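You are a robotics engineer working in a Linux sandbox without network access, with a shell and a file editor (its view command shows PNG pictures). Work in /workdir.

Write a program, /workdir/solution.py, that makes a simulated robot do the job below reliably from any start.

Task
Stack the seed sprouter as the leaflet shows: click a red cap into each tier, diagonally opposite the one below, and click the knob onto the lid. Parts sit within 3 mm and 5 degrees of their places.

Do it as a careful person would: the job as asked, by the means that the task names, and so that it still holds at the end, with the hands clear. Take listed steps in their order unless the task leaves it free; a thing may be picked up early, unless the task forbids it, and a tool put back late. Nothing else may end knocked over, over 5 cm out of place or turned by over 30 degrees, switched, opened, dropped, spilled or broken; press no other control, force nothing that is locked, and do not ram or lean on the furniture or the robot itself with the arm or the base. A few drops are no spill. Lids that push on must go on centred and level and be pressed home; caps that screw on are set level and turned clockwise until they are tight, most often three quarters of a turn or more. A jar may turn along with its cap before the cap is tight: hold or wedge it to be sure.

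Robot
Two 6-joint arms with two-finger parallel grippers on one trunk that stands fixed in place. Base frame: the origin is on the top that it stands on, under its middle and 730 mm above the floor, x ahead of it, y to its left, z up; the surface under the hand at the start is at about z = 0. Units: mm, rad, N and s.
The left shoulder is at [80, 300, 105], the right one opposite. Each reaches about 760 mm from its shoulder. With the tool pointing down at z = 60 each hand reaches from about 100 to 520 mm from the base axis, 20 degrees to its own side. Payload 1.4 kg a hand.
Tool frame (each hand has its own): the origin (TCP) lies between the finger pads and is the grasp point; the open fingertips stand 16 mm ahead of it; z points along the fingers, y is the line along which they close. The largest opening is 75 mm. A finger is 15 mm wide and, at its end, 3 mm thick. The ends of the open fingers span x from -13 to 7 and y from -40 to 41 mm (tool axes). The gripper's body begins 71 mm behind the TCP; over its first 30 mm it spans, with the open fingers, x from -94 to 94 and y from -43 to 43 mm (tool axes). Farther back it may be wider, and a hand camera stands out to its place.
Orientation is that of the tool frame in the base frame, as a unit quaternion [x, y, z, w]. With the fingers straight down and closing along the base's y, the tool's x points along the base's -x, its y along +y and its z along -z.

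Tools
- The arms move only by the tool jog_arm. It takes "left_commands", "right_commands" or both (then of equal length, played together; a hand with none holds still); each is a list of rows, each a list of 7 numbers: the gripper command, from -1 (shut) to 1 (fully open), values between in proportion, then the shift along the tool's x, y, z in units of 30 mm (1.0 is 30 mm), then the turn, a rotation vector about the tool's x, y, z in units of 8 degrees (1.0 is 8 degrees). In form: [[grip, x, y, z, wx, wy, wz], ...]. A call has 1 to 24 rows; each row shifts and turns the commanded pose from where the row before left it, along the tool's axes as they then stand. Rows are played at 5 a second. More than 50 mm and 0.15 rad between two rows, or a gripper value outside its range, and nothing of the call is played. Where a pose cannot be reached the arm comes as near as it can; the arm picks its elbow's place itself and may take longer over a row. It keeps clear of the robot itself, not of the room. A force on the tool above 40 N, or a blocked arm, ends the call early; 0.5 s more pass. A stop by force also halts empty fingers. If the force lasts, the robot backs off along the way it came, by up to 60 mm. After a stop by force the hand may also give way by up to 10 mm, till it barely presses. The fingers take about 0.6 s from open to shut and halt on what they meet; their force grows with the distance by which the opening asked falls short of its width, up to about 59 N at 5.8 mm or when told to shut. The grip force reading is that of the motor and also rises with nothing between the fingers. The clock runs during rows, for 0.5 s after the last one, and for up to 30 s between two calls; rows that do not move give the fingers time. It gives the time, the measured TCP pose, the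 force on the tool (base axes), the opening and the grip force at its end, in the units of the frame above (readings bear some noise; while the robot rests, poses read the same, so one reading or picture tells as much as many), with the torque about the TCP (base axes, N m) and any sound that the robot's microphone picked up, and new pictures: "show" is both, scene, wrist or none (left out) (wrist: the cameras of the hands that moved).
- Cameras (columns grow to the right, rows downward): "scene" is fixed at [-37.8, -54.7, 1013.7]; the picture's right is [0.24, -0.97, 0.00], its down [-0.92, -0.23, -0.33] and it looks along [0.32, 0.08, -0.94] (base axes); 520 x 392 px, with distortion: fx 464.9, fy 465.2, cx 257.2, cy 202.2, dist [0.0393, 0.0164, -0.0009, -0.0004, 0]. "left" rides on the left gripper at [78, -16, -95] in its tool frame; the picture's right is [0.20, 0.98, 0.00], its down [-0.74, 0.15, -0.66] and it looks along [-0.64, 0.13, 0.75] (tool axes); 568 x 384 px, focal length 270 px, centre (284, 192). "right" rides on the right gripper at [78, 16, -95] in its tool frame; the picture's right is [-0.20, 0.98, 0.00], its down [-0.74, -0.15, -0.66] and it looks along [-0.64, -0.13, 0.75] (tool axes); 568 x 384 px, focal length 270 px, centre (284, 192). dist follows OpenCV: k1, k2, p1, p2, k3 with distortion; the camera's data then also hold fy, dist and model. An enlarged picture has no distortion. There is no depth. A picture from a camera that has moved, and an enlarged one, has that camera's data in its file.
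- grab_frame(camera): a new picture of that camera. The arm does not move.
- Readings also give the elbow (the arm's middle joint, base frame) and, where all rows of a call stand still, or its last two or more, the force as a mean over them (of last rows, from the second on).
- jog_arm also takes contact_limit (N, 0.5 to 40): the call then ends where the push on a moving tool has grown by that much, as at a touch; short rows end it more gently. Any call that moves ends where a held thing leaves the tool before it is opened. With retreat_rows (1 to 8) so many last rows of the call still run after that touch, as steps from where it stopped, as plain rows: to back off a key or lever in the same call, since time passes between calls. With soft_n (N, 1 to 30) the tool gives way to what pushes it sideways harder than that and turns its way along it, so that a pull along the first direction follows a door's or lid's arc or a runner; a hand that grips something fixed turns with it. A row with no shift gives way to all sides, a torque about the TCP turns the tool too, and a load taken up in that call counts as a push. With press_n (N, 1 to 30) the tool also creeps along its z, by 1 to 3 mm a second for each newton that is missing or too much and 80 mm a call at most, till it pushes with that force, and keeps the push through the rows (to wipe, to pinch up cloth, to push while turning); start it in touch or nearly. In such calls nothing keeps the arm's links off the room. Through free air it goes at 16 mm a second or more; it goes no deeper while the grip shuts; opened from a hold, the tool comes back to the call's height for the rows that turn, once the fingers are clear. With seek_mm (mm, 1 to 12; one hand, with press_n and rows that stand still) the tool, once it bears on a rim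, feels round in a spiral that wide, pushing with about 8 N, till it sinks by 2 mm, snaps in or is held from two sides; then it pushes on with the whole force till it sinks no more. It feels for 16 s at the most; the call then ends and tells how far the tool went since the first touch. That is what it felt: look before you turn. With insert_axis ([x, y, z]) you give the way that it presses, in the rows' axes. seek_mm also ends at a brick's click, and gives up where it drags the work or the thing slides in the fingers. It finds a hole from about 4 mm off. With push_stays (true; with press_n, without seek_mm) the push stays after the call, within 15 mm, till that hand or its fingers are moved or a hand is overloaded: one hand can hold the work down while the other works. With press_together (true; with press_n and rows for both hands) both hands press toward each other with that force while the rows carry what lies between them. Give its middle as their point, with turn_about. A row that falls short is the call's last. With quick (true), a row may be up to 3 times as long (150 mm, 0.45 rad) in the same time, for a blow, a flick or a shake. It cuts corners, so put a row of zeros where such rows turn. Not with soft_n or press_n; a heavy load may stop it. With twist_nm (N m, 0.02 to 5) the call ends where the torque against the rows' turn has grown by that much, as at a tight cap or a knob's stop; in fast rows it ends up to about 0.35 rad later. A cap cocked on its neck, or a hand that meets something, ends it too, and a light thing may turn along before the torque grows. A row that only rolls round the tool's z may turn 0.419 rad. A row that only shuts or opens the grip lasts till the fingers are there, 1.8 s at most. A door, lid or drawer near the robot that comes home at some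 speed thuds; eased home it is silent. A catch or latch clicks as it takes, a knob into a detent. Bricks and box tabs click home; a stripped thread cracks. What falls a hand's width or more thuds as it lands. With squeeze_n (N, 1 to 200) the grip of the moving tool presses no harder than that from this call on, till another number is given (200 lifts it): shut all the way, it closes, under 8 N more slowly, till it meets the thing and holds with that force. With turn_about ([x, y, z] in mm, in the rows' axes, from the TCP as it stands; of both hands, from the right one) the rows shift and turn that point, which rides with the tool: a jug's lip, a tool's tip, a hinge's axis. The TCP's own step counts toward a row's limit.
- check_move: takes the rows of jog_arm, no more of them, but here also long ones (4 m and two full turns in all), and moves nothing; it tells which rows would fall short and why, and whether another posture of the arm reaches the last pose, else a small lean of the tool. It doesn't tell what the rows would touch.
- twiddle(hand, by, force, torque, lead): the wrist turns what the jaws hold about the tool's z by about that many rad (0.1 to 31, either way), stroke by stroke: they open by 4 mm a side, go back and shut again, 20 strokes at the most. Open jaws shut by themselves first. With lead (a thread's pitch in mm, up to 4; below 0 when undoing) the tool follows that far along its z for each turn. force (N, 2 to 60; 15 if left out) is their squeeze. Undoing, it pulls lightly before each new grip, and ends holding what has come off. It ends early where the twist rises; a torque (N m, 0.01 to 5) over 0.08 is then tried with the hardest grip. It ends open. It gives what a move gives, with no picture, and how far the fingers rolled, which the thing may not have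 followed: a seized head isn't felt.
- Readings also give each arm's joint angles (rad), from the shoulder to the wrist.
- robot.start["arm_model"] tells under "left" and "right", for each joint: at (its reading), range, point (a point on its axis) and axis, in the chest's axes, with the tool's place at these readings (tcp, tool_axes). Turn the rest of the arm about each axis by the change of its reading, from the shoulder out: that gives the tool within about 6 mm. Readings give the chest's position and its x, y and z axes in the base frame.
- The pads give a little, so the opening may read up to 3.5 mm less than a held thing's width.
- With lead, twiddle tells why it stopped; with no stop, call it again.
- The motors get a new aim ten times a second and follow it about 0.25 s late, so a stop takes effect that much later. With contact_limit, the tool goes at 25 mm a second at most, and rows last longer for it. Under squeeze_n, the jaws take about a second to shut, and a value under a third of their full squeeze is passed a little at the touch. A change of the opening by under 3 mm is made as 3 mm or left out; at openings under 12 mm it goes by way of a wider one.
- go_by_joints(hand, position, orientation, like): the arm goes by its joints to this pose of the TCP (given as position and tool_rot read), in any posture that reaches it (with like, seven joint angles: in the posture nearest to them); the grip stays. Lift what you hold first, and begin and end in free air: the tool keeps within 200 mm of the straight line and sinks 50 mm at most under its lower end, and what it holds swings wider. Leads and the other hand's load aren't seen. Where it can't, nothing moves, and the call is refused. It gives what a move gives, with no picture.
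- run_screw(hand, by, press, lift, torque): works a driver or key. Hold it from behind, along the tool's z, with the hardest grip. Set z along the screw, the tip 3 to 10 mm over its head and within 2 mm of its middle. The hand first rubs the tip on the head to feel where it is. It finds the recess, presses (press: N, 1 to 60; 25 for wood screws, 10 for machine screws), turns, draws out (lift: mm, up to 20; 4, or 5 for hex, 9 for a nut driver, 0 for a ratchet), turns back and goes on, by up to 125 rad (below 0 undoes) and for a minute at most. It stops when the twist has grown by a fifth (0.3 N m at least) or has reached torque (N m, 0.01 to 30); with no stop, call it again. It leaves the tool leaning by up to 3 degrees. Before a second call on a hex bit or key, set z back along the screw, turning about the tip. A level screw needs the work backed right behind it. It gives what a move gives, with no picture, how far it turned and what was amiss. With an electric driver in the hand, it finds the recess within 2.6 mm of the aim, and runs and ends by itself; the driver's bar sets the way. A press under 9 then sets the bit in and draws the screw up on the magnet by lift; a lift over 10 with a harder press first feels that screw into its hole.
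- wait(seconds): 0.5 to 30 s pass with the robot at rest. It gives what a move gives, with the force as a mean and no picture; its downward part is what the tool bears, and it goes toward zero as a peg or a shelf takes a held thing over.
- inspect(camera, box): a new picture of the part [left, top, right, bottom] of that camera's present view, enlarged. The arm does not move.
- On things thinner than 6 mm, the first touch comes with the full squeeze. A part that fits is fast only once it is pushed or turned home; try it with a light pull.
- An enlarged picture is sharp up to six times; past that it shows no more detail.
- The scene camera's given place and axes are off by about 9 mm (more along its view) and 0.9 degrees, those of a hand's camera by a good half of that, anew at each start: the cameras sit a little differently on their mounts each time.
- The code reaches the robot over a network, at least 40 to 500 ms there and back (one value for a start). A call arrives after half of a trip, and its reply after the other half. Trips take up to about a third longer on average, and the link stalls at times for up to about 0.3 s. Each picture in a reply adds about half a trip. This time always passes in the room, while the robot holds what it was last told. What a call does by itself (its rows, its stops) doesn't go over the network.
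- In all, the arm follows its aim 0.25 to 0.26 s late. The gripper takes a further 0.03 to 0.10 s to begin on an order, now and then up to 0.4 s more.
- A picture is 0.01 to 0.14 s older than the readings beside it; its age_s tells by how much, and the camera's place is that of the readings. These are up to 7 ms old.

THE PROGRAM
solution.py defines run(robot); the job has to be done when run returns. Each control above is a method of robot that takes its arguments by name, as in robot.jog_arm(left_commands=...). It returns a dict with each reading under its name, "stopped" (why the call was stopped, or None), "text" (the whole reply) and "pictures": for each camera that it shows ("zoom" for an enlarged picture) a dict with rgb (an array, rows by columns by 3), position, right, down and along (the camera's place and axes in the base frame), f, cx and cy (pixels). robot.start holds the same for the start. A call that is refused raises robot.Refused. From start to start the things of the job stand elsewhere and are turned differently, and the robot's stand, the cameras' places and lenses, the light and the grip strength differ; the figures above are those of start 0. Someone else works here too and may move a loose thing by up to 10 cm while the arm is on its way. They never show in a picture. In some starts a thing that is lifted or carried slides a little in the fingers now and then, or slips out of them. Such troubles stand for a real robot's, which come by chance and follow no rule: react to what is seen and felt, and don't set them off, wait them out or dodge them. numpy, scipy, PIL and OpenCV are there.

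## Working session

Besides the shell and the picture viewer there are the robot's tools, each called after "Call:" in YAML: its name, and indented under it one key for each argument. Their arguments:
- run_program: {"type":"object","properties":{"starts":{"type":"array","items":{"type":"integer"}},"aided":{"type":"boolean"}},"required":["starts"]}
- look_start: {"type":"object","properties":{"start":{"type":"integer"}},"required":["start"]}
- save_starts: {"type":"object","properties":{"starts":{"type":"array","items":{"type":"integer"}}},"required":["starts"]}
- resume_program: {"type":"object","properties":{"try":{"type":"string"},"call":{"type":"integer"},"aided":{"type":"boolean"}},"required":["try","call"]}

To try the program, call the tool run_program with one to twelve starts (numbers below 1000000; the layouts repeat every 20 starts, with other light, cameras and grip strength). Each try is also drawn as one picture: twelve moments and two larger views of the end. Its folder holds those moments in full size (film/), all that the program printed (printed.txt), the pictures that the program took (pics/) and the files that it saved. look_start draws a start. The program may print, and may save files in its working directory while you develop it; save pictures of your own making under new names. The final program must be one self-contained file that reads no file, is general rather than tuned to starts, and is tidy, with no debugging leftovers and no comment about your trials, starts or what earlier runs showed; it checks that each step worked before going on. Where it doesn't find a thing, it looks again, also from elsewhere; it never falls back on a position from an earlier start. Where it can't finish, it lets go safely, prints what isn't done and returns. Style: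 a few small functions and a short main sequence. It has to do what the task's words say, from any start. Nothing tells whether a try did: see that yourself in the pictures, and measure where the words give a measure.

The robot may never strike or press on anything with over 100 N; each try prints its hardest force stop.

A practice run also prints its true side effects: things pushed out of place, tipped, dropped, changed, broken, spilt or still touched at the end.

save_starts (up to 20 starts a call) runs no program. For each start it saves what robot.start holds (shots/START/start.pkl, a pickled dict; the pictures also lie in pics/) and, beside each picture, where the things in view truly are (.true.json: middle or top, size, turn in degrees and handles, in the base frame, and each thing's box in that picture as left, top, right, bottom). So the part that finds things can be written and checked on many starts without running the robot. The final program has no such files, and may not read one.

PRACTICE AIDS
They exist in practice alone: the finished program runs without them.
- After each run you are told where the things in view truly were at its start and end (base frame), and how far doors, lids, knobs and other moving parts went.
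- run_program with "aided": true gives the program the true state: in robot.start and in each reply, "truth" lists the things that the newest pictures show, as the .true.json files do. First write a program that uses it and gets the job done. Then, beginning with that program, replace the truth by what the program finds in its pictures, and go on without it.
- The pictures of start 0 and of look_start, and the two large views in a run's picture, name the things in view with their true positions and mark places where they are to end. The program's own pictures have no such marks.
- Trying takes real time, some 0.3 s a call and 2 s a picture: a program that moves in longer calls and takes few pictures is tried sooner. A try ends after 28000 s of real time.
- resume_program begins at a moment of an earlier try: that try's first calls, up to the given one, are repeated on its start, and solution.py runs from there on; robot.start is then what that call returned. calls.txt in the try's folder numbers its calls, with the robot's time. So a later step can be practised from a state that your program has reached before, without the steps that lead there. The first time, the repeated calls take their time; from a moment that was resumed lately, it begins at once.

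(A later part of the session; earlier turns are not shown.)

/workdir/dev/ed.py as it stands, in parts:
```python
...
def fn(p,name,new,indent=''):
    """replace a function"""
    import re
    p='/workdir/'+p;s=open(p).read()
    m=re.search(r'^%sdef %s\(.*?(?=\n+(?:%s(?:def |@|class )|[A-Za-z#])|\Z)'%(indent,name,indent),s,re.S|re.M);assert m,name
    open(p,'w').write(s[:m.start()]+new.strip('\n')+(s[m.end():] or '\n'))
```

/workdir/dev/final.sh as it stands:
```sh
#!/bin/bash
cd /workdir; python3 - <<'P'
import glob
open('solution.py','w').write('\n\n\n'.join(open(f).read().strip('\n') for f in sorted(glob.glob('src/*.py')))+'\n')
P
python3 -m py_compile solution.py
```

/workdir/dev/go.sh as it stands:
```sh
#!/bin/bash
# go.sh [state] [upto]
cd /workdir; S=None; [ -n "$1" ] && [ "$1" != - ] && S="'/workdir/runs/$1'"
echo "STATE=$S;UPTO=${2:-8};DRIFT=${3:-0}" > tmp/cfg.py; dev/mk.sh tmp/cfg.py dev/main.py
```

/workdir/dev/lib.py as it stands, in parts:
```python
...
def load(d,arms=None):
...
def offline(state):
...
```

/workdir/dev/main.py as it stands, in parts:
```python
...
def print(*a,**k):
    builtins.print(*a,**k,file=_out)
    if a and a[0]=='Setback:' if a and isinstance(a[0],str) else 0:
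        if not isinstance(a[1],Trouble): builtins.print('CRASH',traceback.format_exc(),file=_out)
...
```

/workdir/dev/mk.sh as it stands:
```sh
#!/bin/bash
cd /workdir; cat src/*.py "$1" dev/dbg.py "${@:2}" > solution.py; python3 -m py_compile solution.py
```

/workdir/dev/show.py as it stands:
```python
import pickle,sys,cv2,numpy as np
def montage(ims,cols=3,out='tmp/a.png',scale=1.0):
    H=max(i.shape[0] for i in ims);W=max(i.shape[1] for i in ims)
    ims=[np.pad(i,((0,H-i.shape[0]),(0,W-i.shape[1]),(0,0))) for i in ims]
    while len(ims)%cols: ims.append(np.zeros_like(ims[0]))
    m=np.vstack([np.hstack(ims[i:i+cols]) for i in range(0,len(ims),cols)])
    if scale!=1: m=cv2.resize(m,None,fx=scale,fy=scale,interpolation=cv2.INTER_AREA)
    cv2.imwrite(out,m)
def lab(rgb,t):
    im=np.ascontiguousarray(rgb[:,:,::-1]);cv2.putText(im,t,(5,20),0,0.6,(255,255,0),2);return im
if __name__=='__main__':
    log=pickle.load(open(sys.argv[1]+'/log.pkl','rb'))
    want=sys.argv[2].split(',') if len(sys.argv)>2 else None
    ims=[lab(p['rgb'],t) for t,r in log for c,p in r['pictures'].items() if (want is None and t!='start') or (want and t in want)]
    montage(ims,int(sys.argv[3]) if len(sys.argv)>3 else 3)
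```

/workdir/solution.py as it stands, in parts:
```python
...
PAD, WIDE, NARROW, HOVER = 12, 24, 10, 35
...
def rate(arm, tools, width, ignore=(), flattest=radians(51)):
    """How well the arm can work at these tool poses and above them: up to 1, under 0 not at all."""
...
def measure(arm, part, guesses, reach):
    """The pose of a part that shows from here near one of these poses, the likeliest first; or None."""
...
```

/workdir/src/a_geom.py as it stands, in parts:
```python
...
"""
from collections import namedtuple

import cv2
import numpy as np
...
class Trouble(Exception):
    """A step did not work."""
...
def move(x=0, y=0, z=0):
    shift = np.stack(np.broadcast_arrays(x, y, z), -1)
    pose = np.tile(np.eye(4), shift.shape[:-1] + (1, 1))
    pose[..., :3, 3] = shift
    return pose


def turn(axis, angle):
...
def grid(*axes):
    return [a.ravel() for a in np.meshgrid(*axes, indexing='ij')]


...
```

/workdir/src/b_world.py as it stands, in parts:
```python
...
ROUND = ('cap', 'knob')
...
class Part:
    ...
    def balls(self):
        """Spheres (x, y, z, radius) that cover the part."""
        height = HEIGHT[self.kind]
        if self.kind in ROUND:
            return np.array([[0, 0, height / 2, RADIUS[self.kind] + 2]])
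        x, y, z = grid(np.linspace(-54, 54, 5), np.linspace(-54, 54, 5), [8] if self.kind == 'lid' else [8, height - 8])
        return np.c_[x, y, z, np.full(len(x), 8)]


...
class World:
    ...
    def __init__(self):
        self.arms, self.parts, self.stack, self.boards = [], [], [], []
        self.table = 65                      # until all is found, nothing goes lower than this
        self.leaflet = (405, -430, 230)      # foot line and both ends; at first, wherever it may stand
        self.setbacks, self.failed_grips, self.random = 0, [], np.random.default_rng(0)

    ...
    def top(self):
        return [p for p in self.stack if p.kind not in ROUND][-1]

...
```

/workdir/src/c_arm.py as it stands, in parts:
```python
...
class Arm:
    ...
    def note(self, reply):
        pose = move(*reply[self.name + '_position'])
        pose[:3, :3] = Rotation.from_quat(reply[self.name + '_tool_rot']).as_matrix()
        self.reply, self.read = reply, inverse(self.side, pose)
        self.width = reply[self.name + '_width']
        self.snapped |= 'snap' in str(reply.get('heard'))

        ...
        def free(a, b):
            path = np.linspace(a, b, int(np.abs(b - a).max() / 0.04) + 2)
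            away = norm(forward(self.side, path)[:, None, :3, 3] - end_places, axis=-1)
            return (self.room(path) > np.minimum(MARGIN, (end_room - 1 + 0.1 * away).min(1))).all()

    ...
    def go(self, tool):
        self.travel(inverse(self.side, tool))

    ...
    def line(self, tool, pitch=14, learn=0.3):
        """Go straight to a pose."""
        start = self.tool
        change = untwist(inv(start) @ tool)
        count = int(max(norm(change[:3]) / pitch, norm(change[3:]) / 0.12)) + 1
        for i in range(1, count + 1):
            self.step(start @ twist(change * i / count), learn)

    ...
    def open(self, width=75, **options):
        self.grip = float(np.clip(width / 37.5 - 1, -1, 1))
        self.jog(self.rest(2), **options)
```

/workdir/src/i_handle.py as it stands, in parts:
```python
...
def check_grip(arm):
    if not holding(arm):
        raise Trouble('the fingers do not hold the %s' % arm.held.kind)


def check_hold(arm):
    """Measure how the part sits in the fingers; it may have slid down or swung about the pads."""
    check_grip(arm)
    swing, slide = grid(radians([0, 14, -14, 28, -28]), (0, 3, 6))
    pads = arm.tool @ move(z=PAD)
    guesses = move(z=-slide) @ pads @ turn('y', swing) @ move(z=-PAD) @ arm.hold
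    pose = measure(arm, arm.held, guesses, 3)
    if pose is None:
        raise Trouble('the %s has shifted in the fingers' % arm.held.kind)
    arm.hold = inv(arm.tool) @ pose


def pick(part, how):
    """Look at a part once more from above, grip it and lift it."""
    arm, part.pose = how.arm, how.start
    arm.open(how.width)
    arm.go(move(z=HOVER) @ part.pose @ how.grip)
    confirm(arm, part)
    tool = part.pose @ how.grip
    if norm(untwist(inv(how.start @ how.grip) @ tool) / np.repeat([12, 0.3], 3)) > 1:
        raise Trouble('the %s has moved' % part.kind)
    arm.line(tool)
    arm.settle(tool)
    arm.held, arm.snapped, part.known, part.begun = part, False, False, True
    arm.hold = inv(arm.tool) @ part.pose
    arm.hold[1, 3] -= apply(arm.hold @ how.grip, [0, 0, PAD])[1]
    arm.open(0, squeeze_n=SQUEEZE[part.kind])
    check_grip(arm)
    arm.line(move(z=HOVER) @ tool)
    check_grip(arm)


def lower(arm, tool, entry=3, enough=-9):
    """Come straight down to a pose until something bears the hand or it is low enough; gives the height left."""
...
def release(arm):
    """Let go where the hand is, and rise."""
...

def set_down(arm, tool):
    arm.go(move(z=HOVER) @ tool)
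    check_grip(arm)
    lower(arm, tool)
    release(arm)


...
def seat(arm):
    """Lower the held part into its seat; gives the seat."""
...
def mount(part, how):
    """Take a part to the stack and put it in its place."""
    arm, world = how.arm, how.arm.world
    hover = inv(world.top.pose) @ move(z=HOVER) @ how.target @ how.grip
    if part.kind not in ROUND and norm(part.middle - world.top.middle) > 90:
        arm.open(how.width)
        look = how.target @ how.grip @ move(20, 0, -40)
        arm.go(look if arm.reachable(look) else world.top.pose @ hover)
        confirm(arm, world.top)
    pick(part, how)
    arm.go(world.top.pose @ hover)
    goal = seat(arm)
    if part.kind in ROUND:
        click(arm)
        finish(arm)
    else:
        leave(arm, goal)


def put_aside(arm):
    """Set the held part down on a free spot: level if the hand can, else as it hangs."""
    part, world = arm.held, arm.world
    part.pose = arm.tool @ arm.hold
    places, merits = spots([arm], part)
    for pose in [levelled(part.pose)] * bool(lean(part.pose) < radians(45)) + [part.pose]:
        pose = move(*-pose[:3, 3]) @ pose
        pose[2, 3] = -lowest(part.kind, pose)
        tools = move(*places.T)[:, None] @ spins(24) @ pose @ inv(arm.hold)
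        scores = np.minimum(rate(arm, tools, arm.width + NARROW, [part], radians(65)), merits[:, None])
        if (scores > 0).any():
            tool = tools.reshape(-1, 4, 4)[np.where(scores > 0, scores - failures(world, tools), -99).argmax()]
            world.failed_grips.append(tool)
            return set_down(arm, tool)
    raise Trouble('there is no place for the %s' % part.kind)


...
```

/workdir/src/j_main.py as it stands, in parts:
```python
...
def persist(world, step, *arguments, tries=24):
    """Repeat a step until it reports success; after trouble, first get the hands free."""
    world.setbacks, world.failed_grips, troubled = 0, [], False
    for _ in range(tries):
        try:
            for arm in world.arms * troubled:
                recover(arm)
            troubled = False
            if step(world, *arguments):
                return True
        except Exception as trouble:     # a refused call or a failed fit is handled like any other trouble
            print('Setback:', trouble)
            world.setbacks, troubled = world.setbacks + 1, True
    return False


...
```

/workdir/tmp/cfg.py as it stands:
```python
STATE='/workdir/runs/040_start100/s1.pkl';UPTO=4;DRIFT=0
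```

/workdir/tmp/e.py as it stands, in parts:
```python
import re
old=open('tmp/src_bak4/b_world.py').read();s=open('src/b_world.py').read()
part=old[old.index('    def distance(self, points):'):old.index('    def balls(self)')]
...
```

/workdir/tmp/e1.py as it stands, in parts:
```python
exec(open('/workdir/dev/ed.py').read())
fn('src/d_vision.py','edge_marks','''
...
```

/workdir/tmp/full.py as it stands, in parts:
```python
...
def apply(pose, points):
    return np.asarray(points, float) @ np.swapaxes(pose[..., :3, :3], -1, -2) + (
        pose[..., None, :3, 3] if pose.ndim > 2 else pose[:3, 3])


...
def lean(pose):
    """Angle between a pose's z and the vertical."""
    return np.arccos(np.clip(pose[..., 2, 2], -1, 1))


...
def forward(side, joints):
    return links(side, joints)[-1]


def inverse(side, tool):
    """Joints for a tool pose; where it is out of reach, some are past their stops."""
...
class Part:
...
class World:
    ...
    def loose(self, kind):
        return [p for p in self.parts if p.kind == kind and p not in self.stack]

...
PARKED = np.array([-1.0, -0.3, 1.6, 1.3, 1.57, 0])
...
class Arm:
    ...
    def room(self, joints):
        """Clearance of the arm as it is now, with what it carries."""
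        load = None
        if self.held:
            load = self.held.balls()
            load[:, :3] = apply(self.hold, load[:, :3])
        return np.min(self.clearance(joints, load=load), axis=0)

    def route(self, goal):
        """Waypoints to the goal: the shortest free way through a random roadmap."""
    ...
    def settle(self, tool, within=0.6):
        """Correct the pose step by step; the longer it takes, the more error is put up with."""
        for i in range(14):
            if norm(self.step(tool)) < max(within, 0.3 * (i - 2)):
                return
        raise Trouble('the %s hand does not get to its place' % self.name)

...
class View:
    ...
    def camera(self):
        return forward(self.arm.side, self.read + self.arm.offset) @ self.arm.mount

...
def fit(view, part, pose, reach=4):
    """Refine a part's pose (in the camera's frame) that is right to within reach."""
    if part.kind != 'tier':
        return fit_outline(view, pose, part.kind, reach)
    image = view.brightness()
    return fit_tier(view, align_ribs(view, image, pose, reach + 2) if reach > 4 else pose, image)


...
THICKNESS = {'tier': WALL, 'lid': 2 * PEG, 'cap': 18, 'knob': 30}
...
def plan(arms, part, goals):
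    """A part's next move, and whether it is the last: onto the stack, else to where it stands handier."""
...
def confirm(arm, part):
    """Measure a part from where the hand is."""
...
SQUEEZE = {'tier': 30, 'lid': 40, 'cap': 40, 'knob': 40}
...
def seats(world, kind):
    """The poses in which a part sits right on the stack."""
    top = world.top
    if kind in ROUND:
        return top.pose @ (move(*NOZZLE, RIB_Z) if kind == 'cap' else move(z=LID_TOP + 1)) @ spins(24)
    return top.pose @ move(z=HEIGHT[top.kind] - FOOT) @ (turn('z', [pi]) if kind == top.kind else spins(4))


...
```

```bash
cd /workdir; cat dev/ed.py; python - <<'P'
exec(open('dev/ed.py').read())
import re
def rep(path,a,b):
    s=open(path).read();assert s.count(a)==1,(path,a,s.count(a));open(path,'w').write(s.replace(a,b))
H='src/i_handle.py'
rep(H,'''    """Measure how the part sits in the fingers; it may have slid down or swung about the pads."""
    check_grip(arm)
    swing, slide = grid(radians([0, 14, -14, 28, -28]), (0, 3, 6))
    pads = arm.tool @ move(z=PAD)
    guesses = move(z=-slide) @ pads @ turn('y', swing) @ move(z=-PAD) @ arm.hold
    pose = measure(arm, arm.held, guesses, 3)
    if pose is None:
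        raise Trouble('the %s has shifted in the fingers' % arm.held.kind)
    arm.hold = inv(arm.tool) @ pose
''','''    """Measure how the part sits in the fingers, and how far it has slid down, swung or drooped."""
    check_grip(arm)
    near, far = ((0, 14, -14, 28, -28), 0, (0, 3, 6), 3), ((0, 14, -14), (0, 10, -10), (5, 16), 8)
    for swings, droops, slides, span in (near, far) if arm.held.kind == 'tier' else (near,):
        swing, droop, slide = grid(radians(swings), radians(droops), slides)
        pads = move(z=-slide) @ arm.tool @ move(z=PAD) @ turn('y', swing) @ turn('x', droop)
        pose = measure(arm, arm.held, pads @ move(z=-PAD) @ arm.hold, span)
        if pose is not None:
            before, arm.hold = arm.hold, inv(arm.tool) @ pose
            return norm((arm.hold - before)[:3, 3])
    raise Trouble('the %s has shifted in the fingers' % arm.held.kind)
''')
rep(H,'''    arm.line(move(z=HOVER) @ tool)
    check_grip(arm)
''','''    arm.line(move(z=HOVER) @ tool)
    check_grip(arm)
    if part.kind == 'tier' and check_hold(arm) > 12:
        raise Trouble('the tier hangs loose in the fingers')
''')
rep(H,'''def set_down(arm, tool):
    arm.go(move(z=HOVER) @ tool)
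    check_grip(arm)
    lower(arm, tool)
    release(arm)
''','''def set_down(arm, tool, doubt=3):
    """Let the held part go where something bears it; that may be higher than it should by doubt, or more."""
    arm.go(move(z=HOVER) @ tool)
    check_grip(arm)
    with suppress(Trouble):
        lower(arm, tool, doubt)
    release(arm)
''')
rep(H,"            return set_down(arm, tool)\n","            return set_down(arm, tool, 3 if part.kind in ROUND else HOVER - 4)\n")
rep(H,'''    arm.go(world.top.pose @ hover)
    goal = seat(arm)
''','''    above = world.top.pose @ hover
    higher = part.kind not in ROUND and rate(arm, above[None], arm.width)[0] > 0
    arm.go(move(z=HOVER * higher) @ above)
    goal = seat(arm)
''')
rep('src/a_geom.py','from collections import namedtuple\n','from collections import namedtuple\nfrom contextlib import suppress\n')
W='src/b_world.py'
rep(W,'''        """Spheres (x, y, z, radius) that cover the part."""''','''        """Spheres (x, y, z, radius) that cover the carried part, and the room under a big one to droop in."""''')
rep(W,'''        x, y, z = grid(np.linspace(-54, 54, 5), np.linspace(-54, 54, 5), [8] if self.kind == 'lid' else [8, height - 8])
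''','''        x, y, z = grid(*[np.linspace(-54, 54, 5)] * 2, [-10, 8] if self.kind == 'lid' else [-27, 8, height - 8])
''')
rep(W,'''        self.setbacks, self.failed_grips, self.random = 0, [], np.random.default_rng(0)''','''        self.time, self.setbacks, self.failed_grips, self.random = 0, 0, [], np.random.default_rng(0)''')
rep('src/c_arm.py',"        self.width = reply[self.name + '_width']\n","        self.width, self.world.time = reply[self.name + '_width'], reply['time']\n")
M='src/j_main.py'
rep(M,'''    """Repeat a step until it reports success; after trouble, first get the hands free."""
    world.setbacks, world.failed_grips, troubled = 0, [], False
    for _ in range(tries):
''','''    """Repeat a step until it reports success, for 40 minutes at most; after trouble, first get the hands free."""
    world.setbacks, world.failed_grips, troubled, began = 0, [], False, world.time
    for _ in range(tries):
        if world.time - began > 2400:
            break
''')
P
python - <<'P'
import pickle
S=pickle.load(open('/workdir/shots/'+sorted(__import__('os').listdir('/workdir/shots'))[0]+'/start.pkl','rb'));print(S.keys(),S['time'])
P
dev/final.sh; awk 'length>120' solution.py; ls runs/038_start97/*.pkl
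```

```text
def sub(p,a,b,n=1):
    p='/workdir/'+p;s=open(p).read();assert s.count(a)>=1,(p,a);assert n==0 or s.count(a)==1,('many',p,a);open(p,'w').write(s.replace(a,b))
def fn(p,name,new,indent=''):
    """replace a function"""
    import re
    p='/workdir/'+p;s=open(p).read()
    m=re.search(r'^%sdef %s\(.*?(?=\n+(?:%s(?:def |@|class )|[A-Za-z#])|\Z)'%(indent,name,indent),s,re.S|re.M);assert m,name
    open(p,'w').write(s[:m.start()]+new.strip('\n')+(s[m.end():] or '\n'))
dict_keys(['stopped', 'text', 'time', 'left_position', 'left_tool_rot', 'left_ft_force', 'left_moment', 'left_width', 'left_gripper_force', 'left_joint angles', 'left_elbow', 'right_position', 'right_tool_rot', 'right_ft_force', 'right_moment', 'right_width', 'right_gripper_force', 'right_joint angles', 'right_elbow', 'chest position', 'chest axes', 'pictures', 'arm_model']) 0.0
runs/038_start97/end.pkl
runs/038_start97/log.pkl
runs/038_start97/s0.pkl
runs/038_start97/s1.pkl
runs/038_start97/s2.pkl
runs/038_start97/s3.pkl
runs/038_start97/s4.pkl
runs/038_start97/s5.pkl
runs/038_start97/s6.pkl
runs/038_start97/s7.pkl
runs/038_start97/s8.pkl
runs/038_start97/sv.pkl
```

```bash
cd /workdir; cat > dev/e17.py <<'P'
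exec(open('/workdir/dev/lib.py').read())
import time
new=Part.balls
def old(s):
    b=new(s);return b if s.kind in ROUND else b[b[:,2]>0]
rows=[]
for d in sorted(glob.glob('/workdir/runs/038_*')+glob.glob('/workdir/runs/033_*')):
  for st,kind in(('s0','tier'),('s2','tier'),('s4','tier'),('s6','lid')):
    if not os.path.exists(f'{d}/{st}.pkl'): continue
    world,arms=offline(f'{d}/{st}.pkl');world.setbacks=0;world.failed_grips=[]
    for a in arms: a.read=PARKED.copy()
    options=[(*plan(world.arms,p,seats(world,kind)),p) for p in world.loose(kind)]
    how,last,part=max(options,key=lambda o:o[0].score+0.5*o[1])
    if how.arm is None: continue
    arm=how.arm;arm.held=part;arm.hold=inv(how.grip);arm.width=THICKNESS[kind]
    arm.read=inverse(arm.side,move(z=HOVER)@how.start@how.grip)-arm.offset
    above=move(z=HOVER)@how.target@how.grip;out=[]
    for f in(old,new):
        Part.balls=f;higher=f is new and last and rate(arm,above[None],arm.width)[0]>0
        t=time.process_time()
        try:
            w=np.r_[[arm.joints],arm.route(inverse(arm.side,move(z=HOVER*higher)@above))]
            path=np.concatenate([np.linspace(a,b,30) for a,b in zip(w,w[1:])]);T=forward(arm.side,path)@arm.hold
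            Part.balls=old;r=arm.room(path)
            out+=[higher,len(w)-1,np.degrees(lean(T).max()),norm(np.diff(T[:,:3,3],axis=0),axis=1).sum(),T[:,2,3].max(),r.min(),time.process_time()-t]
        except Trouble: out+=[higher]+[np.nan]*6
    rows.append([last,*out]);print(d[-8:],st,np.array(rows[-1],float).round(0),flush=True)
A=np.array(rows,float);print(np.nanmean(A,0),np.isnan(A).sum(0),np.nanmax(A,0))
P
timeout 560 python dev/e17.py | tail -90
```

```text
_start80 s0 [  1.   0.   2.   6. 235.  82.  18.   0.   1.   2.  11. 261. 114.  33.   0.]
_start80 s2 [  1.   0.   2.   2. 321. 116.  28.   0.   1.   2.   8. 346. 151.  20.   0.]
_start80 s4 [  0.   0.   1.   1.  57.  45.  31.   0.   0.   2.   4. 179.  95.  31.   0.]
_start80 s6 [  1.   0.   2.  20. 333. 201.  20.   0.   1.   2.  24. 406. 222.  30.   0.]
_start81 s0 [  1.   0.   2.   8. 314.  80.  20.   0.   1.   2.   7. 323. 117.  34.   0.]
_start82 s0 [  1.   0.   2.   9. 298.  83.  21.   0.   1.   2.  11. 292. 115.  35.   0.]
_start82 s2 [  1.   0.   2.  13. 309. 118.  22.   0.   0.   2.  13. 324. 135.  25.   0.]
_start82 s4 [ 0.  0.  1.  0. 49. 50. 25.  0.  0.  1.  0. 49. 50. 25.  0.]
_start82 s6 [  1.   0.   2.  10. 445. 190.  21.   0.   1.   3.  11. 437. 225.  22.   0.]
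_start83 s0 [  1.   0.   2.  10. 288.  90.  28.   0.   1.   2.   4. 309. 113.  34.   0.]
_start83 s2 [  1.   0.   2.  14. 280. 118.  28.   0.   1.   2.   6. 305. 148.  32.   0.]
_start83 s4 [  0.   0.   1.   0. 141.  45.  32.   0.   0.   2.   4. 153.  73.  32.   0.]
_start83 s6 [  1.   0.   2.   8. 393. 187.  20.   0.   1.   2.   9. 405. 221.  32.   0.]
_start84 s0 [  1.   0.   2.  12. 290.  91.  24.   0.   1.   2.  16. 309. 124.  27.   0.]
_start84 s2 [  1.   0.   2.   8. 483. 116.  27.   0.   1.   2.   9. 505. 149.  36.   0.]
_start84 s4 [  1.   0.   2.  16. 438. 199.  21.   0.   0.   2.  21. 461. 221.  26.   0.]
_start84 s6 [  1.   0.   2.  13. 397. 227.  20.   0.   1.   2.   6. 401. 231.  33.   0.]
_start85 s0 [  1.   0.   2.   1. 379.  79.  18.   0.   1.   2.   8. 403. 114.  34.   0.]
_start85 s2 [  1.   0.   2.   2. 255. 117.  23.   0.   1.   2.  13. 271. 153.  25.   0.]
_start85 s4 [  1.   0.   2.   4. 336. 168.  25.   0.   1.   2.   6. 374. 198.  34.   0.]
_start85 s6 [  1.   0.   2.  14. 432. 210.  28.   0.   0.   2.   4. 430. 208.  28.   0.]
_start86 s0 [  1.   0.   2.   2. 265.  79.  19.   0.   1.   2.   6. 305. 114.  34.   0.]
_start86 s2 [  1.   0.   2.   9. 387. 121.   8.   0.   1.   2.   6. 388. 152.   8.   0.]
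_start86 s4 [  1.   0.   2.   8. 427. 152.  24.   0.   0.   2.   5. 439. 188.  28.   0.]
_start86 s6 [  1.   0.   2.  14. 313. 195.  23.   0.   1.   2.  11. 364. 224.  34.   0.]
_start87 s0 [  1.   0.   2.  17. 252.  91.  20.   0.   1.   2.  13. 299. 143.  26.   0.]
_start87 s2 [  1.   0.   2.  14. 525. 117.  24.   0.   1.   2.   8. 522. 151.  39.   0.]
_start87 s4 [  1.   0.   2.   7. 330. 154.  19.   0.   1.   2.   6. 344. 188.  34.   0.]
_start87 s6 [  1.   0.   2.   1. 458. 188.  22.   0.   1.   3.   7. 474. 229.  24.   0.]
_start88 s0 [  1.   0.   2.   7. 288.  79.  19.   0.   1.   2.   8. 285. 114.  34.   0.]
_start88 s2 [  1.   0.   2.   7. 317. 121.  24.   0.   0.   2.   4. 352. 155.  28.   0.]
_start88 s4 [  1.   0.   2.  11. 455. 153.  26.   0.   1.   2.   8. 480. 188.  35.   0.]
_start88 s6 [  1.   0.   2.  10. 352. 198.  25.   0.   0.   2.  17. 402. 239.  28.   0.]
_start89 s0 [  1.   0.   1.   1. 299.  78.  20.   0.   1.   2.  11. 321. 127.  34.   0.]
_start89 s2 [  1.   0.   2.   8. 279. 132.  28.   0.   1.   2.   6. 309. 148.  34.   0.]
_start89 s4 [  1.   0.   2.   8. 407. 151.  18.   0.   1.   2.   5. 397. 186.  31.   0.]
_start89 s6 [  1.   0.   2.   2. 350. 188.  24.   0.   1.   2.  13. 413. 223.  26.   0.]
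start107 s0 [  1.   0.   2.   8. 320.  92.  26.   0.   1.   2.   8. 331. 113.  26.   0.]
start107 s2 [  1.   0.   2.  11. 542. 127.  28.   0.   1.   2.  17. 569. 149.  39.   0.]
start107 s4 [  1.   0.   2.   6. 330. 156.  23.   0.   1.   2.   7. 345. 201.  34.   0.]
start107 s6 [  1.   0.   3.  15. 469. 214.  20.   0.   1.   3.  15. 462. 227.  32.   0.]
_start81 s0 [  1.   0.   2.   3. 306.  77.  26.   0.   1.   2.   9. 322. 117.  35.   0.]
_start81 s2 [  1.   0.   2.   4. 264. 118.  27.   0.   0.   2.  11. 269. 146.  27.   0.]
_start81 s4 [  1.   0.   2.   8. 397. 151.  18.   0.   1.   2.   5. 410. 198.  16.   0.]
_start81 s6 [  1.   0.   2.  16. 412. 212.  21.   0.   1.   2.   6. 408. 222.  30.   0.]
_start90 s0 [  1.   0.   2.   6. 269.  89.  25.   0.   1.   2.   9. 296. 115.  30.   0.]
_start90 s2 [  1.   0.   1.   2. 324. 118.  25.   0.   1.   2.   7. 342. 150.  31.   0.]
_start90 s4 [  1.   0.   2.   6. 341. 152.  25.   0.   1.   2.  17. 346. 186.  34.   0.]
_start90 s6 [  1.   0.   2.  18. 394. 212.  26.   0.   1.   2.   8. 395. 223.  33.   0.]
_start91 s0 [  1.   0.   2.   8. 318.  83.  19.   0.   1.   2.   9. 312. 124.  30.   0.]
_start91 s2 [  1.   0.   2.   3. 350. 120.  20.   0.   1.   2.   4. 333. 150.  18.   0.]
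_start91 s4 [  1.   0.   2.  10. 346. 165.  28.   0.   1.   2.  13. 438. 218.  33.   0.]
_start91 s6 [  1.   0.   2.  21. 414. 212.  25.   0.   1.   2.   9. 422. 223.  34.   0.]
_start92 s0 [  1.   0.   1.   0. 372.  81.  21.   0.   1.   2.  12. 368. 119.  34.   0.]
_start92 s2 [  1.   0.   2.   4. 314. 118.  16.   0.   0.   2.  21. 349. 149.  16.   0.]
_start92 s4 [  1.   0.   2.   7. 441. 159.  28.   0.   0.   2.  15. 487. 200.  28.   0.]
_start92 s6 [  1.   0.   2.   4. 336. 192.  20.   0.   1.   2.  13. 405. 227.  27.   0.]
_start93 s0 [  1.   0.   2.   3. 334.  88.  26.   0.   1.   2.   5. 337. 115.  34.   0.]
_start93 s2 [  1.   0.   2.   3. 296. 122.  25.   0.   0.   2.   6. 326. 144.  28.   0.]
_start93 s4 [  1.   0.   2.   8. 421. 164.  21.   0.   1.   3.   5. 430. 187.  23.   0.]
_start93 s6 [  1.   0.   2.  14. 470. 194.  26.   0.   0.   2.  15. 512. 243.  28.   0.]
_start94 s0 [  1.   0.   2.   3. 419.  89.  18.   0.   1.   2.   6. 435. 124.  16.   0.]
_start94 s2 [  1.   0.   2.  13. 286. 123.  20.   0.   1.   2.   6. 294. 153.  34.   0.]
_start94 s4 [  1.   0.   2.   3. 292. 155.  22.   0.   1.   2.  15. 336. 192.  35.   0.]
_start94 s6 [  1.   0.   2.   5. 459. 211.  26.   0.   1.   2.  12. 463. 238.  34.   0.]
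_start95 s0 [  1.   0.   1.   1. 299.  78.  24.   0.   1.   2.   3. 310. 112.  33.   0.]
_start95 s2 [  1.   0.   2.   8. 244. 113.  22.   0.   1.   2.   8. 270. 150.  32.   0.]
_start95 s4 [  0.   0.   1.   9.  90.  47.  17.   0.   0.   2.   9. 150.  72.  17.   0.]
_start96 s0 [  1.   0.   2.   3. 416.  79.  22.   0.   1.   2.   6. 437. 114.  36.   0.]
_start96 s2 [  1.   0.   2.   4. 345. 121.  28.   0.   1.   2.   8. 363. 152.  30.   0.]
_start96 s4 [  1.   0.   2.   8. 308. 153.  20.   0.   1.   2.  10. 350. 202.  34.   0.]
_start96 s6 [  1.   0.   2.   6. 466. 203.  20.   0.   1.   2.  10. 467. 225.  29.   0.]
_start97 s0 [  1.   0.   2.   8. 258.  80.  25.   0.   1.   2.   2. 261. 114.  30.   0.]
_start97 s2 [  1.   0.   2.  11. 434. 118.   9.   0.   1.   2.  11. 406. 150.   9.   0.]
_start97 s4 [  0.   0.   1.   1.  95.  45.  34.   0.   0.   2.   3. 137.  76.  34.   0.]
_start97 s6 [  1.   0.   2.   9. 414. 187.  17.   0.   1.   3.  13. 405. 232.  17.   0.]
_start98 s0 [  1.   0.   1.   0. 311.  77.  22.   0.   1.   2.  10. 321. 111.  28.   0.]
_start98 s2 [  1.   0.   2.   9. 317. 127.  28.   0.   1.   2.   8. 326. 148.  34.   0.]
_start98 s4 [  1.   0.   2.   8. 476. 153.  21.   0.   1.   2.   7. 464. 211.  36.   0.]
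_start98 s6 [  1.   0.   2.   9. 427. 209.  28.   0.   1.   2.   8. 450. 223.  30.   0.]
_start99 s0 [  1.   0.   2.  10. 230. 109.  19.   0.   1.   2.   8. 236. 114.  27.   0.]
_start99 s2 [  1.   0.   1.   1. 395. 135.   3.   0.   1.   2.   2. 390. 154.   3.   0.]
_start99 s4 [ 0.  0.  1.  1. 36. 46. 28.  0.  0.  2.  5. 89. 75. 27.  0.]
_start99 s6 [  1.   0.   2.   6. 342. 204.  23.   0.   1.   2.  16. 381. 224.  33.   0.]
[  0.93   0.     1.87   7.41 337.11 131.95  22.69   0.07   0.8    2.05   9.06 357.07 162.58  29.08   0.1 ] [0 0 0 0 0 0 0 0 0 0 0 0 0 0 0] [  1.     0.     3.    20.61 542.08 226.81  34.02   0.21   1.     3.    23.7  569.23 243.12  38.68   0.26]
```

```bash
cd /workdir; grep -h 'state s[246]' runs/038_start97/out.txt runs/038_start98/out.txt runs/038_start91/out.txt; cat > dev/inject.py <<'P'

INJ=[0]
_pick=pick
def pick(part,how):
    if part.kind!='tier' or INJ[0]: return _pick(part,how)
    INJ[0]=1
    arm, part.pose = how.arm, how.start
    arm.open(how.width)
    arm.go(move(z=HOVER) @ part.pose @ how.grip)
    confirm(arm, part)
    part.pose=move(z=SHALLOW)@part.pose
    tool = part.pose @ how.grip
    arm.line(tool);arm.settle(tool)
    arm.held, arm.snapped, part.known, part.begun = part, False, False, True
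    arm.hold = inv(arm.tool) @ part.pose
    arm.hold[1, 3] -= apply(arm.hold @ how.grip, [0, 0, PAD])[1]
    arm.open(0, squeeze_n=SQUEEZE[part.kind]);check_grip(arm)
    arm.line(move(z=HOVER) @ tool);check_grip(arm)
    if LIFTCHECK and check_hold(arm) > 12: raise Trouble('the tier hangs loose in the fingers')
P
cat > dev/goi.sh <<'P'
#!/bin/bash
cd /workdir; echo "STATE='/workdir/runs/$1';UPTO=$2;DRIFT=0;SHALLOW=$3;LIFTCHECK=$4" > tmp/cfg.py; dev/mk.sh tmp/cfg.py dev/inject.py dev/main.py
P
chmod +x dev/goi.sh; dev/goi.sh 038_start98/s4.pkl 5 16 1
```

```text
state s2.pkl at call 307
state s4.pkl at call 426
state s6.pkl at call 586
state s2.pkl at call 296
state s4.pkl at call 434
state s6.pkl at call 589
state s2.pkl at call 315
state s4.pkl at call 443
state s6.pkl at call 559
```

Call:
resume_program:
  try: "038_start98"
  call: 434
  aided: true

```text
start 98: the program ran to its end; ended at 1097 s after 108 calls; force stops 0; side effects: none; picture: runs/047_start98/film.png
truly, at the start (base frame, mm): sprouter base middle [298.0, -275.0, 25.0], turned -36.0 degrees; sprouting tier middle [208.0, 81.0, 32.0], turned -94.0 degrees; sprouting tier middle [354.0, 13.0, 32.0], turned 165.0 degrees; sprouting tier middle [221.0, -525.0, 32.0], turned -86.0 degrees; sprouter lid middle [380.0, -621.0, 22.0], turned 83.0 degrees; siphon cap middle [159.0, 234.0, 19.0], turned 82.0 degrees; siphon cap middle [410.0, 112.0, 19.0], turned 99.0 degrees; siphon cap middle [109.0, -528.0, 9.0], turned -30.0 degrees; sprouter knob middle [354.0, -508.0, 24.0], turned 6.0 degrees; leaflet middle [560.0, -200.0, 133.0], turned -90.0 degrees; sprouter tray board middle [288.0, 123.0, 5.0], turned -94.0 degrees; sprouter lid board middle [301.0, -568.0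, 5.0], turned -86.0 degrees
truly, at the end (base frame, mm): sprouter base middle [297.0, -274.0, 25.0], turned -36.0 degrees; sprouting tier middle [296.0, -273.0, 139.0], turned 55.0 degrees; sprouting tier middle [297.0, -274.0, 65.0], turned 54.0 degrees; sprouting tier middle [296.0, -273.0, 102.0], turned -126.0 degrees; sprouter lid middle [380.0, -621.0, 22.0], turned 83.0 degrees; siphon cap middle [157.0, 235.0, 19.0], turned 172.0 degrees; siphon cap middle [303.0, -312.0, 95.0], turned 94.0 degrees; sprouter knob middle [354.0, -508.0, 24.0], turned 6.0 degrees; sprouter lid board middle [301.0, -568.0, 5.0], turned -86.0 degrees
DONE
```

```bash
cd /workdir; cut -c1-220 runs/047_start98/out.txt; dev/goi.sh 038_start98/s4.pkl 5 19 0
```

```text
===== tier 5
PLAN tier right 0.89 last  w 27 from [188.2  74.5  34.6] to [ 274.5 -279.6  115.1] tilts 16 15
  [438 #0] confirm tier share 0.83 [ 0.5  0.5 -0.2 -1.  -0.6  0.2] w 28.9
  [442 #1] confirm tier share 0.98 [-1.6  3.3  0.4 -0.2  0.9  0.3] w 28.9
  [454 #2] check_hold tier share 0.00 0.34 0.82 [  0.2  -0.8 -16.6   0.   -0.9   0.1] w 2.3
Setback: the tier hangs loose in the fingers
  [484] lower tier rest 4.7 [-0.1 -1.3] ([218.0, 82.0, 33.0], 101.0, 1, [10.0, 56.0])
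  [493 #3] look tier share 1.02 [-1.6 -3.9 -2.4  0.9  0.1  0.3] w 0.0
  [493 #3] examine tier True [198.5  74.9  34.1] lean 1 yaw 100 ([218.0, 82.0, 32.0], 101.0, 0, [10.0, 54.0])
PLAN tier right 0.90 last  w 27 from [198.5  74.9  34.1] to [ 275.  -279.1  114.9] tilts 14 15
  [497 #4] confirm tier share 0.81 [-0.1 -0.9 -0.4 -0.9 -0.6  0.2] w 26.5
  [501 #5] confirm tier share 0.76 [-0.2  3.9  0.5 -0.2 -1.   0.3] w 26.5
  [514 #6] check_hold tier share 0.93 [ 1.4 -0.1  1.5 -0.1  0.  -0.1] w 2.7
  [517 #7] check_hold tier share 0.83 [ 0.1  0.1  0.  -0.1 -0.3  0. ] w 2.7
  [531] lower tier rest 1.4 [-0.5  0.4] ([296.0, -273.0, 102.0], -126.0, 0, [80.0, 124.0])
  [537 #8] leave tier share 0.76 [ 0.1 -0.9 -1.2  1.4  0.7 -0.4] w 14.8
state s5.pkl at call 537
DONE calls 541 cpu 2
state end.pkl at call 541
END c(-140,509,19;208/90) l(83,-347,22;119/0) k(57,-234,24;42/0) b(0,0,25;0/0) t(0,0,65;90/0) c(6,-38,95;130/0) t(-1,1,102;270/0) t(-1,1,139;91/0)
```

Call:
resume_program:
  try: "038_start98"
  call: 434
  aided: true

```text
start 98: the program ran to its end; ended at 1047 s after 87 calls; force stops 0; side effects: none; picture: runs/048_start98/film.png
truly, at the start (base frame, mm): sprouter base middle [298.0, -275.0, 25.0], turned -36.0 degrees; sprouting tier middle [208.0, 81.0, 32.0], turned -94.0 degrees; sprouting tier middle [354.0, 13.0, 32.0], turned 165.0 degrees; sprouting tier middle [221.0, -525.0, 32.0], turned -86.0 degrees; sprouter lid middle [380.0, -621.0, 22.0], turned 83.0 degrees; siphon cap middle [159.0, 234.0, 19.0], turned 82.0 degrees; siphon cap middle [410.0, 112.0, 19.0], turned 99.0 degrees; siphon cap middle [109.0, -528.0, 9.0], turned -30.0 degrees; sprouter knob middle [354.0, -508.0, 24.0], turned 6.0 degrees; leaflet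 middle [560.0, -200.0, 133.0], turned -90.0 degrees; sprouter tray board middle [288.0, 123.0, 5.0], turned -94.0 degrees; sprouter lid board middle [301.0, -568.0, 5.0], turned -86.0 degrees
truly, at the end (base frame, mm): sprouter base middle [297.0, -274.0, 25.0], turned -35.0 degrees; sprouting tier middle [296.0, -273.0, 139.0], turned 55.0 degrees; sprouting tier middle [296.0, -274.0, 65.0], turned 55.0 degrees; sprouting tier middle [296.0, -273.0, 102.0], turned -126.0 degrees; sprouter lid middle [380.0, -621.0, 22.0], turned 83.0 degrees; siphon cap middle [157.0, 235.0, 19.0], turned 172.0 degrees; siphon cap middle [302.0, -312.0, 95.0], turned 94.0 degrees; sprouter knob middle [354.0, -508.0, 24.0], turned 6.0 degrees; sprouter lid board middle [301.0, -568.0, 5.0], turned -86.0 degrees
DONE
```

```bash
cd /workdir; cut -c1-220 runs/048_start98/out.txt
```

```text
===== tier 5
PLAN tier right 0.89 last  w 27 from [188.2  74.5  34.6] to [ 274.5 -279.6  115.1] tilts 16 15
  [438 #0] confirm tier share 0.84 [ 0.6  0.4 -0.4 -0.9 -0.7  0. ] w 28.9
  [442 #1] confirm tier share 0.97 [-1.8  3.6  0.4 -0.3  1.1  0.3] w 28.9
  [458 #2] check_hold tier share 0.15 0.16 0.00 0.27 0.57 0.16 [ -0.8   7.  -20.7   2.7  -2.   -2.2] w 2.3
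  [473] lower tier rest 4.9 [1.8 0.2] ([296.0, -274.0, 102.0], -125.0, 0, [80.0, 124.0])
  [474 #3] check_hold tier share 0.30 0.83 [ 0.6 -6.7 -1.5 -2.7  1.7  1.7] w 2.3
  [480 #4] leave tier share 0.93 [ 0.7  2.2  1.   0.5 -0.4  0.4] w 14.4
  [482 #5] look tier share 0.93 [ 0.6  2.6  1.6  0.7 -0.5  0.4] w 0.0
  [482 #5] examine tier True [ 278.4 -282.1  141.1] lean 3 yaw 56 ([298.0, -276.0, 143.0], 57.0, 4, [117.0, 169.0])
Setback: the tier does not sit right
PLAN tier right 0.89 last  w 27 from [ 278.4 -282.1  141.1] to [ 275.1 -279.2  114.8] tilts 17 15
  [487 #6] confirm tier share 0.70 [-0.5 -1.  -0.7 -0.2  0.   0.1] w 26.9
  [496 #7] check_hold tier share 0.83 [-0.1 -0.3  0.1 -0.1  0.2 -0.3] w 2.7
  [498 #8] check_hold tier share 0.81 [-0.1  0.   0.   0.1 -0.1  0.1] w 2.7
  [510] lower tier rest 1.2 [-0.1 -0.1] ([296.0, -273.0, 102.0], -125.0, 0, [80.0, 124.0])
  [516 #9] leave tier share 0.72 [ 0.   0.8 -1.3  1.5  0.6  0.3] w 14.8
state s5.pkl at call 516
DONE calls 520 cpu 2
state end.pkl at call 520
END c(-140,509,19;207/90) l(83,-347,22;118/0) k(57,-234,24;41/0) b(0,0,25;0/0) t(-1,0,65;90/0) c(5,-38,95;129/0) t(-1,1,102;269/0) t(-1,1,139;90/0)
```

```bash
cd /workdir; cat > dev/e18.py <<'P'
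exec(open('/workdir/dev/lib.py').read())
def search(v,guesses,reach):
    least,best,n=0.4,None,0
    for g in guesses:
        n+=1;p,sh=fit(v,Part('tier',np.eye(4)),inv(v.camera)@g,reach)
        if sh>least: best,least=v.camera@p,sh+0.1
        if least>0.85: break
    return best,least-0.1,n
R=[]
for d in sorted(glob.glob('/workdir/runs/03[038]_*')+glob.glob('/workdir/runs/028_*')+glob.glob('/workdir/runs/04[78]_*')):
    if not os.path.exists(d+'/log.pkl'): continue
    for v in load(d)[2]:
        if v.tag!='check_hold tier' or not v.e.get('held'): continue
        tool=forward(v.arm.side,v.read+v.arm.offset);hold=v.e['held'][1]
        def G(sw,dr,sl):
            a,b,c=grid(radians(sw),radians(dr),sl);return move(z=-c)@tool@move(z=PAD)@turn('y',a)@turn('x',b)@move(z=-PAD)@hold
        a,sa,na=search(v,G([0,14,-14,28,-28],0,(0,3,6)),3);b,sb,nb=search(v,G([0,14,-14,28,-28],[0,10,-10],(0,10,20)),8)
        diff=norm((a-b)[:3,3]) if a is not None and b is not None else 99
        R.append((sa,sb,diff,na,nb))
        if diff>0.5 or abs(sa-sb)>0.08: print(d[-12:],v.e['call'],'%.2f %.2f diff %.1f'%(sa,sb,diff),na,nb,None if b is None else (b-tool@hold)[:3,3],flush=True)
R=np.array(R);print(len(R),R.mean(0),np.percentile(R[:,2],[50,90,99]))
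P
timeout 570 python dev/e18.py
```

```text
/048_start98 458 0.57 0.91 diff 6.6 15 2 [  1.95   3.93 -25.93]
/048_start98 474 0.83 0.93 diff 1.8 2 1 [ 0.36 -5.35 -0.35]
130 [0.89 0.89 0.07 1.28 1.35] [0.   0.   1.26]
```

```bash
cd /workdir; python - <<'P'
exec(open('dev/ed.py').read())
fn('src/i_handle.py','check_hold','''
def check_hold(arm):
    """Measure how the part sits in the fingers; gives how far it has slid down, swung or drooped."""
    check_grip(arm)
    droops, slides, span = ((0, 10, -10), (0, 10, 20), 8) if arm.held.kind == 'tier' else (0, (0, 3, 6), 3)
    swing, droop, slide = grid(radians([0, 14, -14, 28, -28]), radians(droops), slides)
    pads = move(z=-slide) @ arm.tool @ move(z=PAD) @ turn('y', swing) @ turn('x', droop)
    pose = measure(arm, arm.held, pads @ move(z=-PAD) @ arm.hold, span)
    if pose is None:
        raise Trouble('the %s has shifted in the fingers' % arm.held.kind)
    before, arm.hold = arm.hold, inv(arm.tool) @ pose
    return norm((arm.hold - before)[:3, 3])
''')
P
sed -n 15,32p src/i_handle.py; dev/go.sh - 8 0
```

```text
        raise Trouble('the fingers do not hold the %s' % arm.held.kind)


def check_hold(arm):
    """Measure how the part sits in the fingers; gives how far it has slid down, swung or drooped."""
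    check_grip(arm)
    droops, slides, span = ((0, 10, -10), (0, 10, 20), 8) if arm.held.kind == 'tier' else (0, (0, 3, 6), 3)
    swing, droop, slide = grid(radians([0, 14, -14, 28, -28]), radians(droops), slides)
    pads = move(z=-slide) @ arm.tool @ move(z=PAD) @ turn('y', swing) @ turn('x', droop)
    pose = measure(arm, arm.held, pads @ move(z=-PAD) @ arm.hold, span)
    if pose is None:
        raise Trouble('the %s has shifted in the fingers' % arm.held.kind)
    before, arm.hold = arm.hold, inv(arm.tool) @ pose
    return norm((arm.hold - before)[:3, 3])


def pick(part, how):
    """Look at a part once more from above, grip it and lift it."""
```

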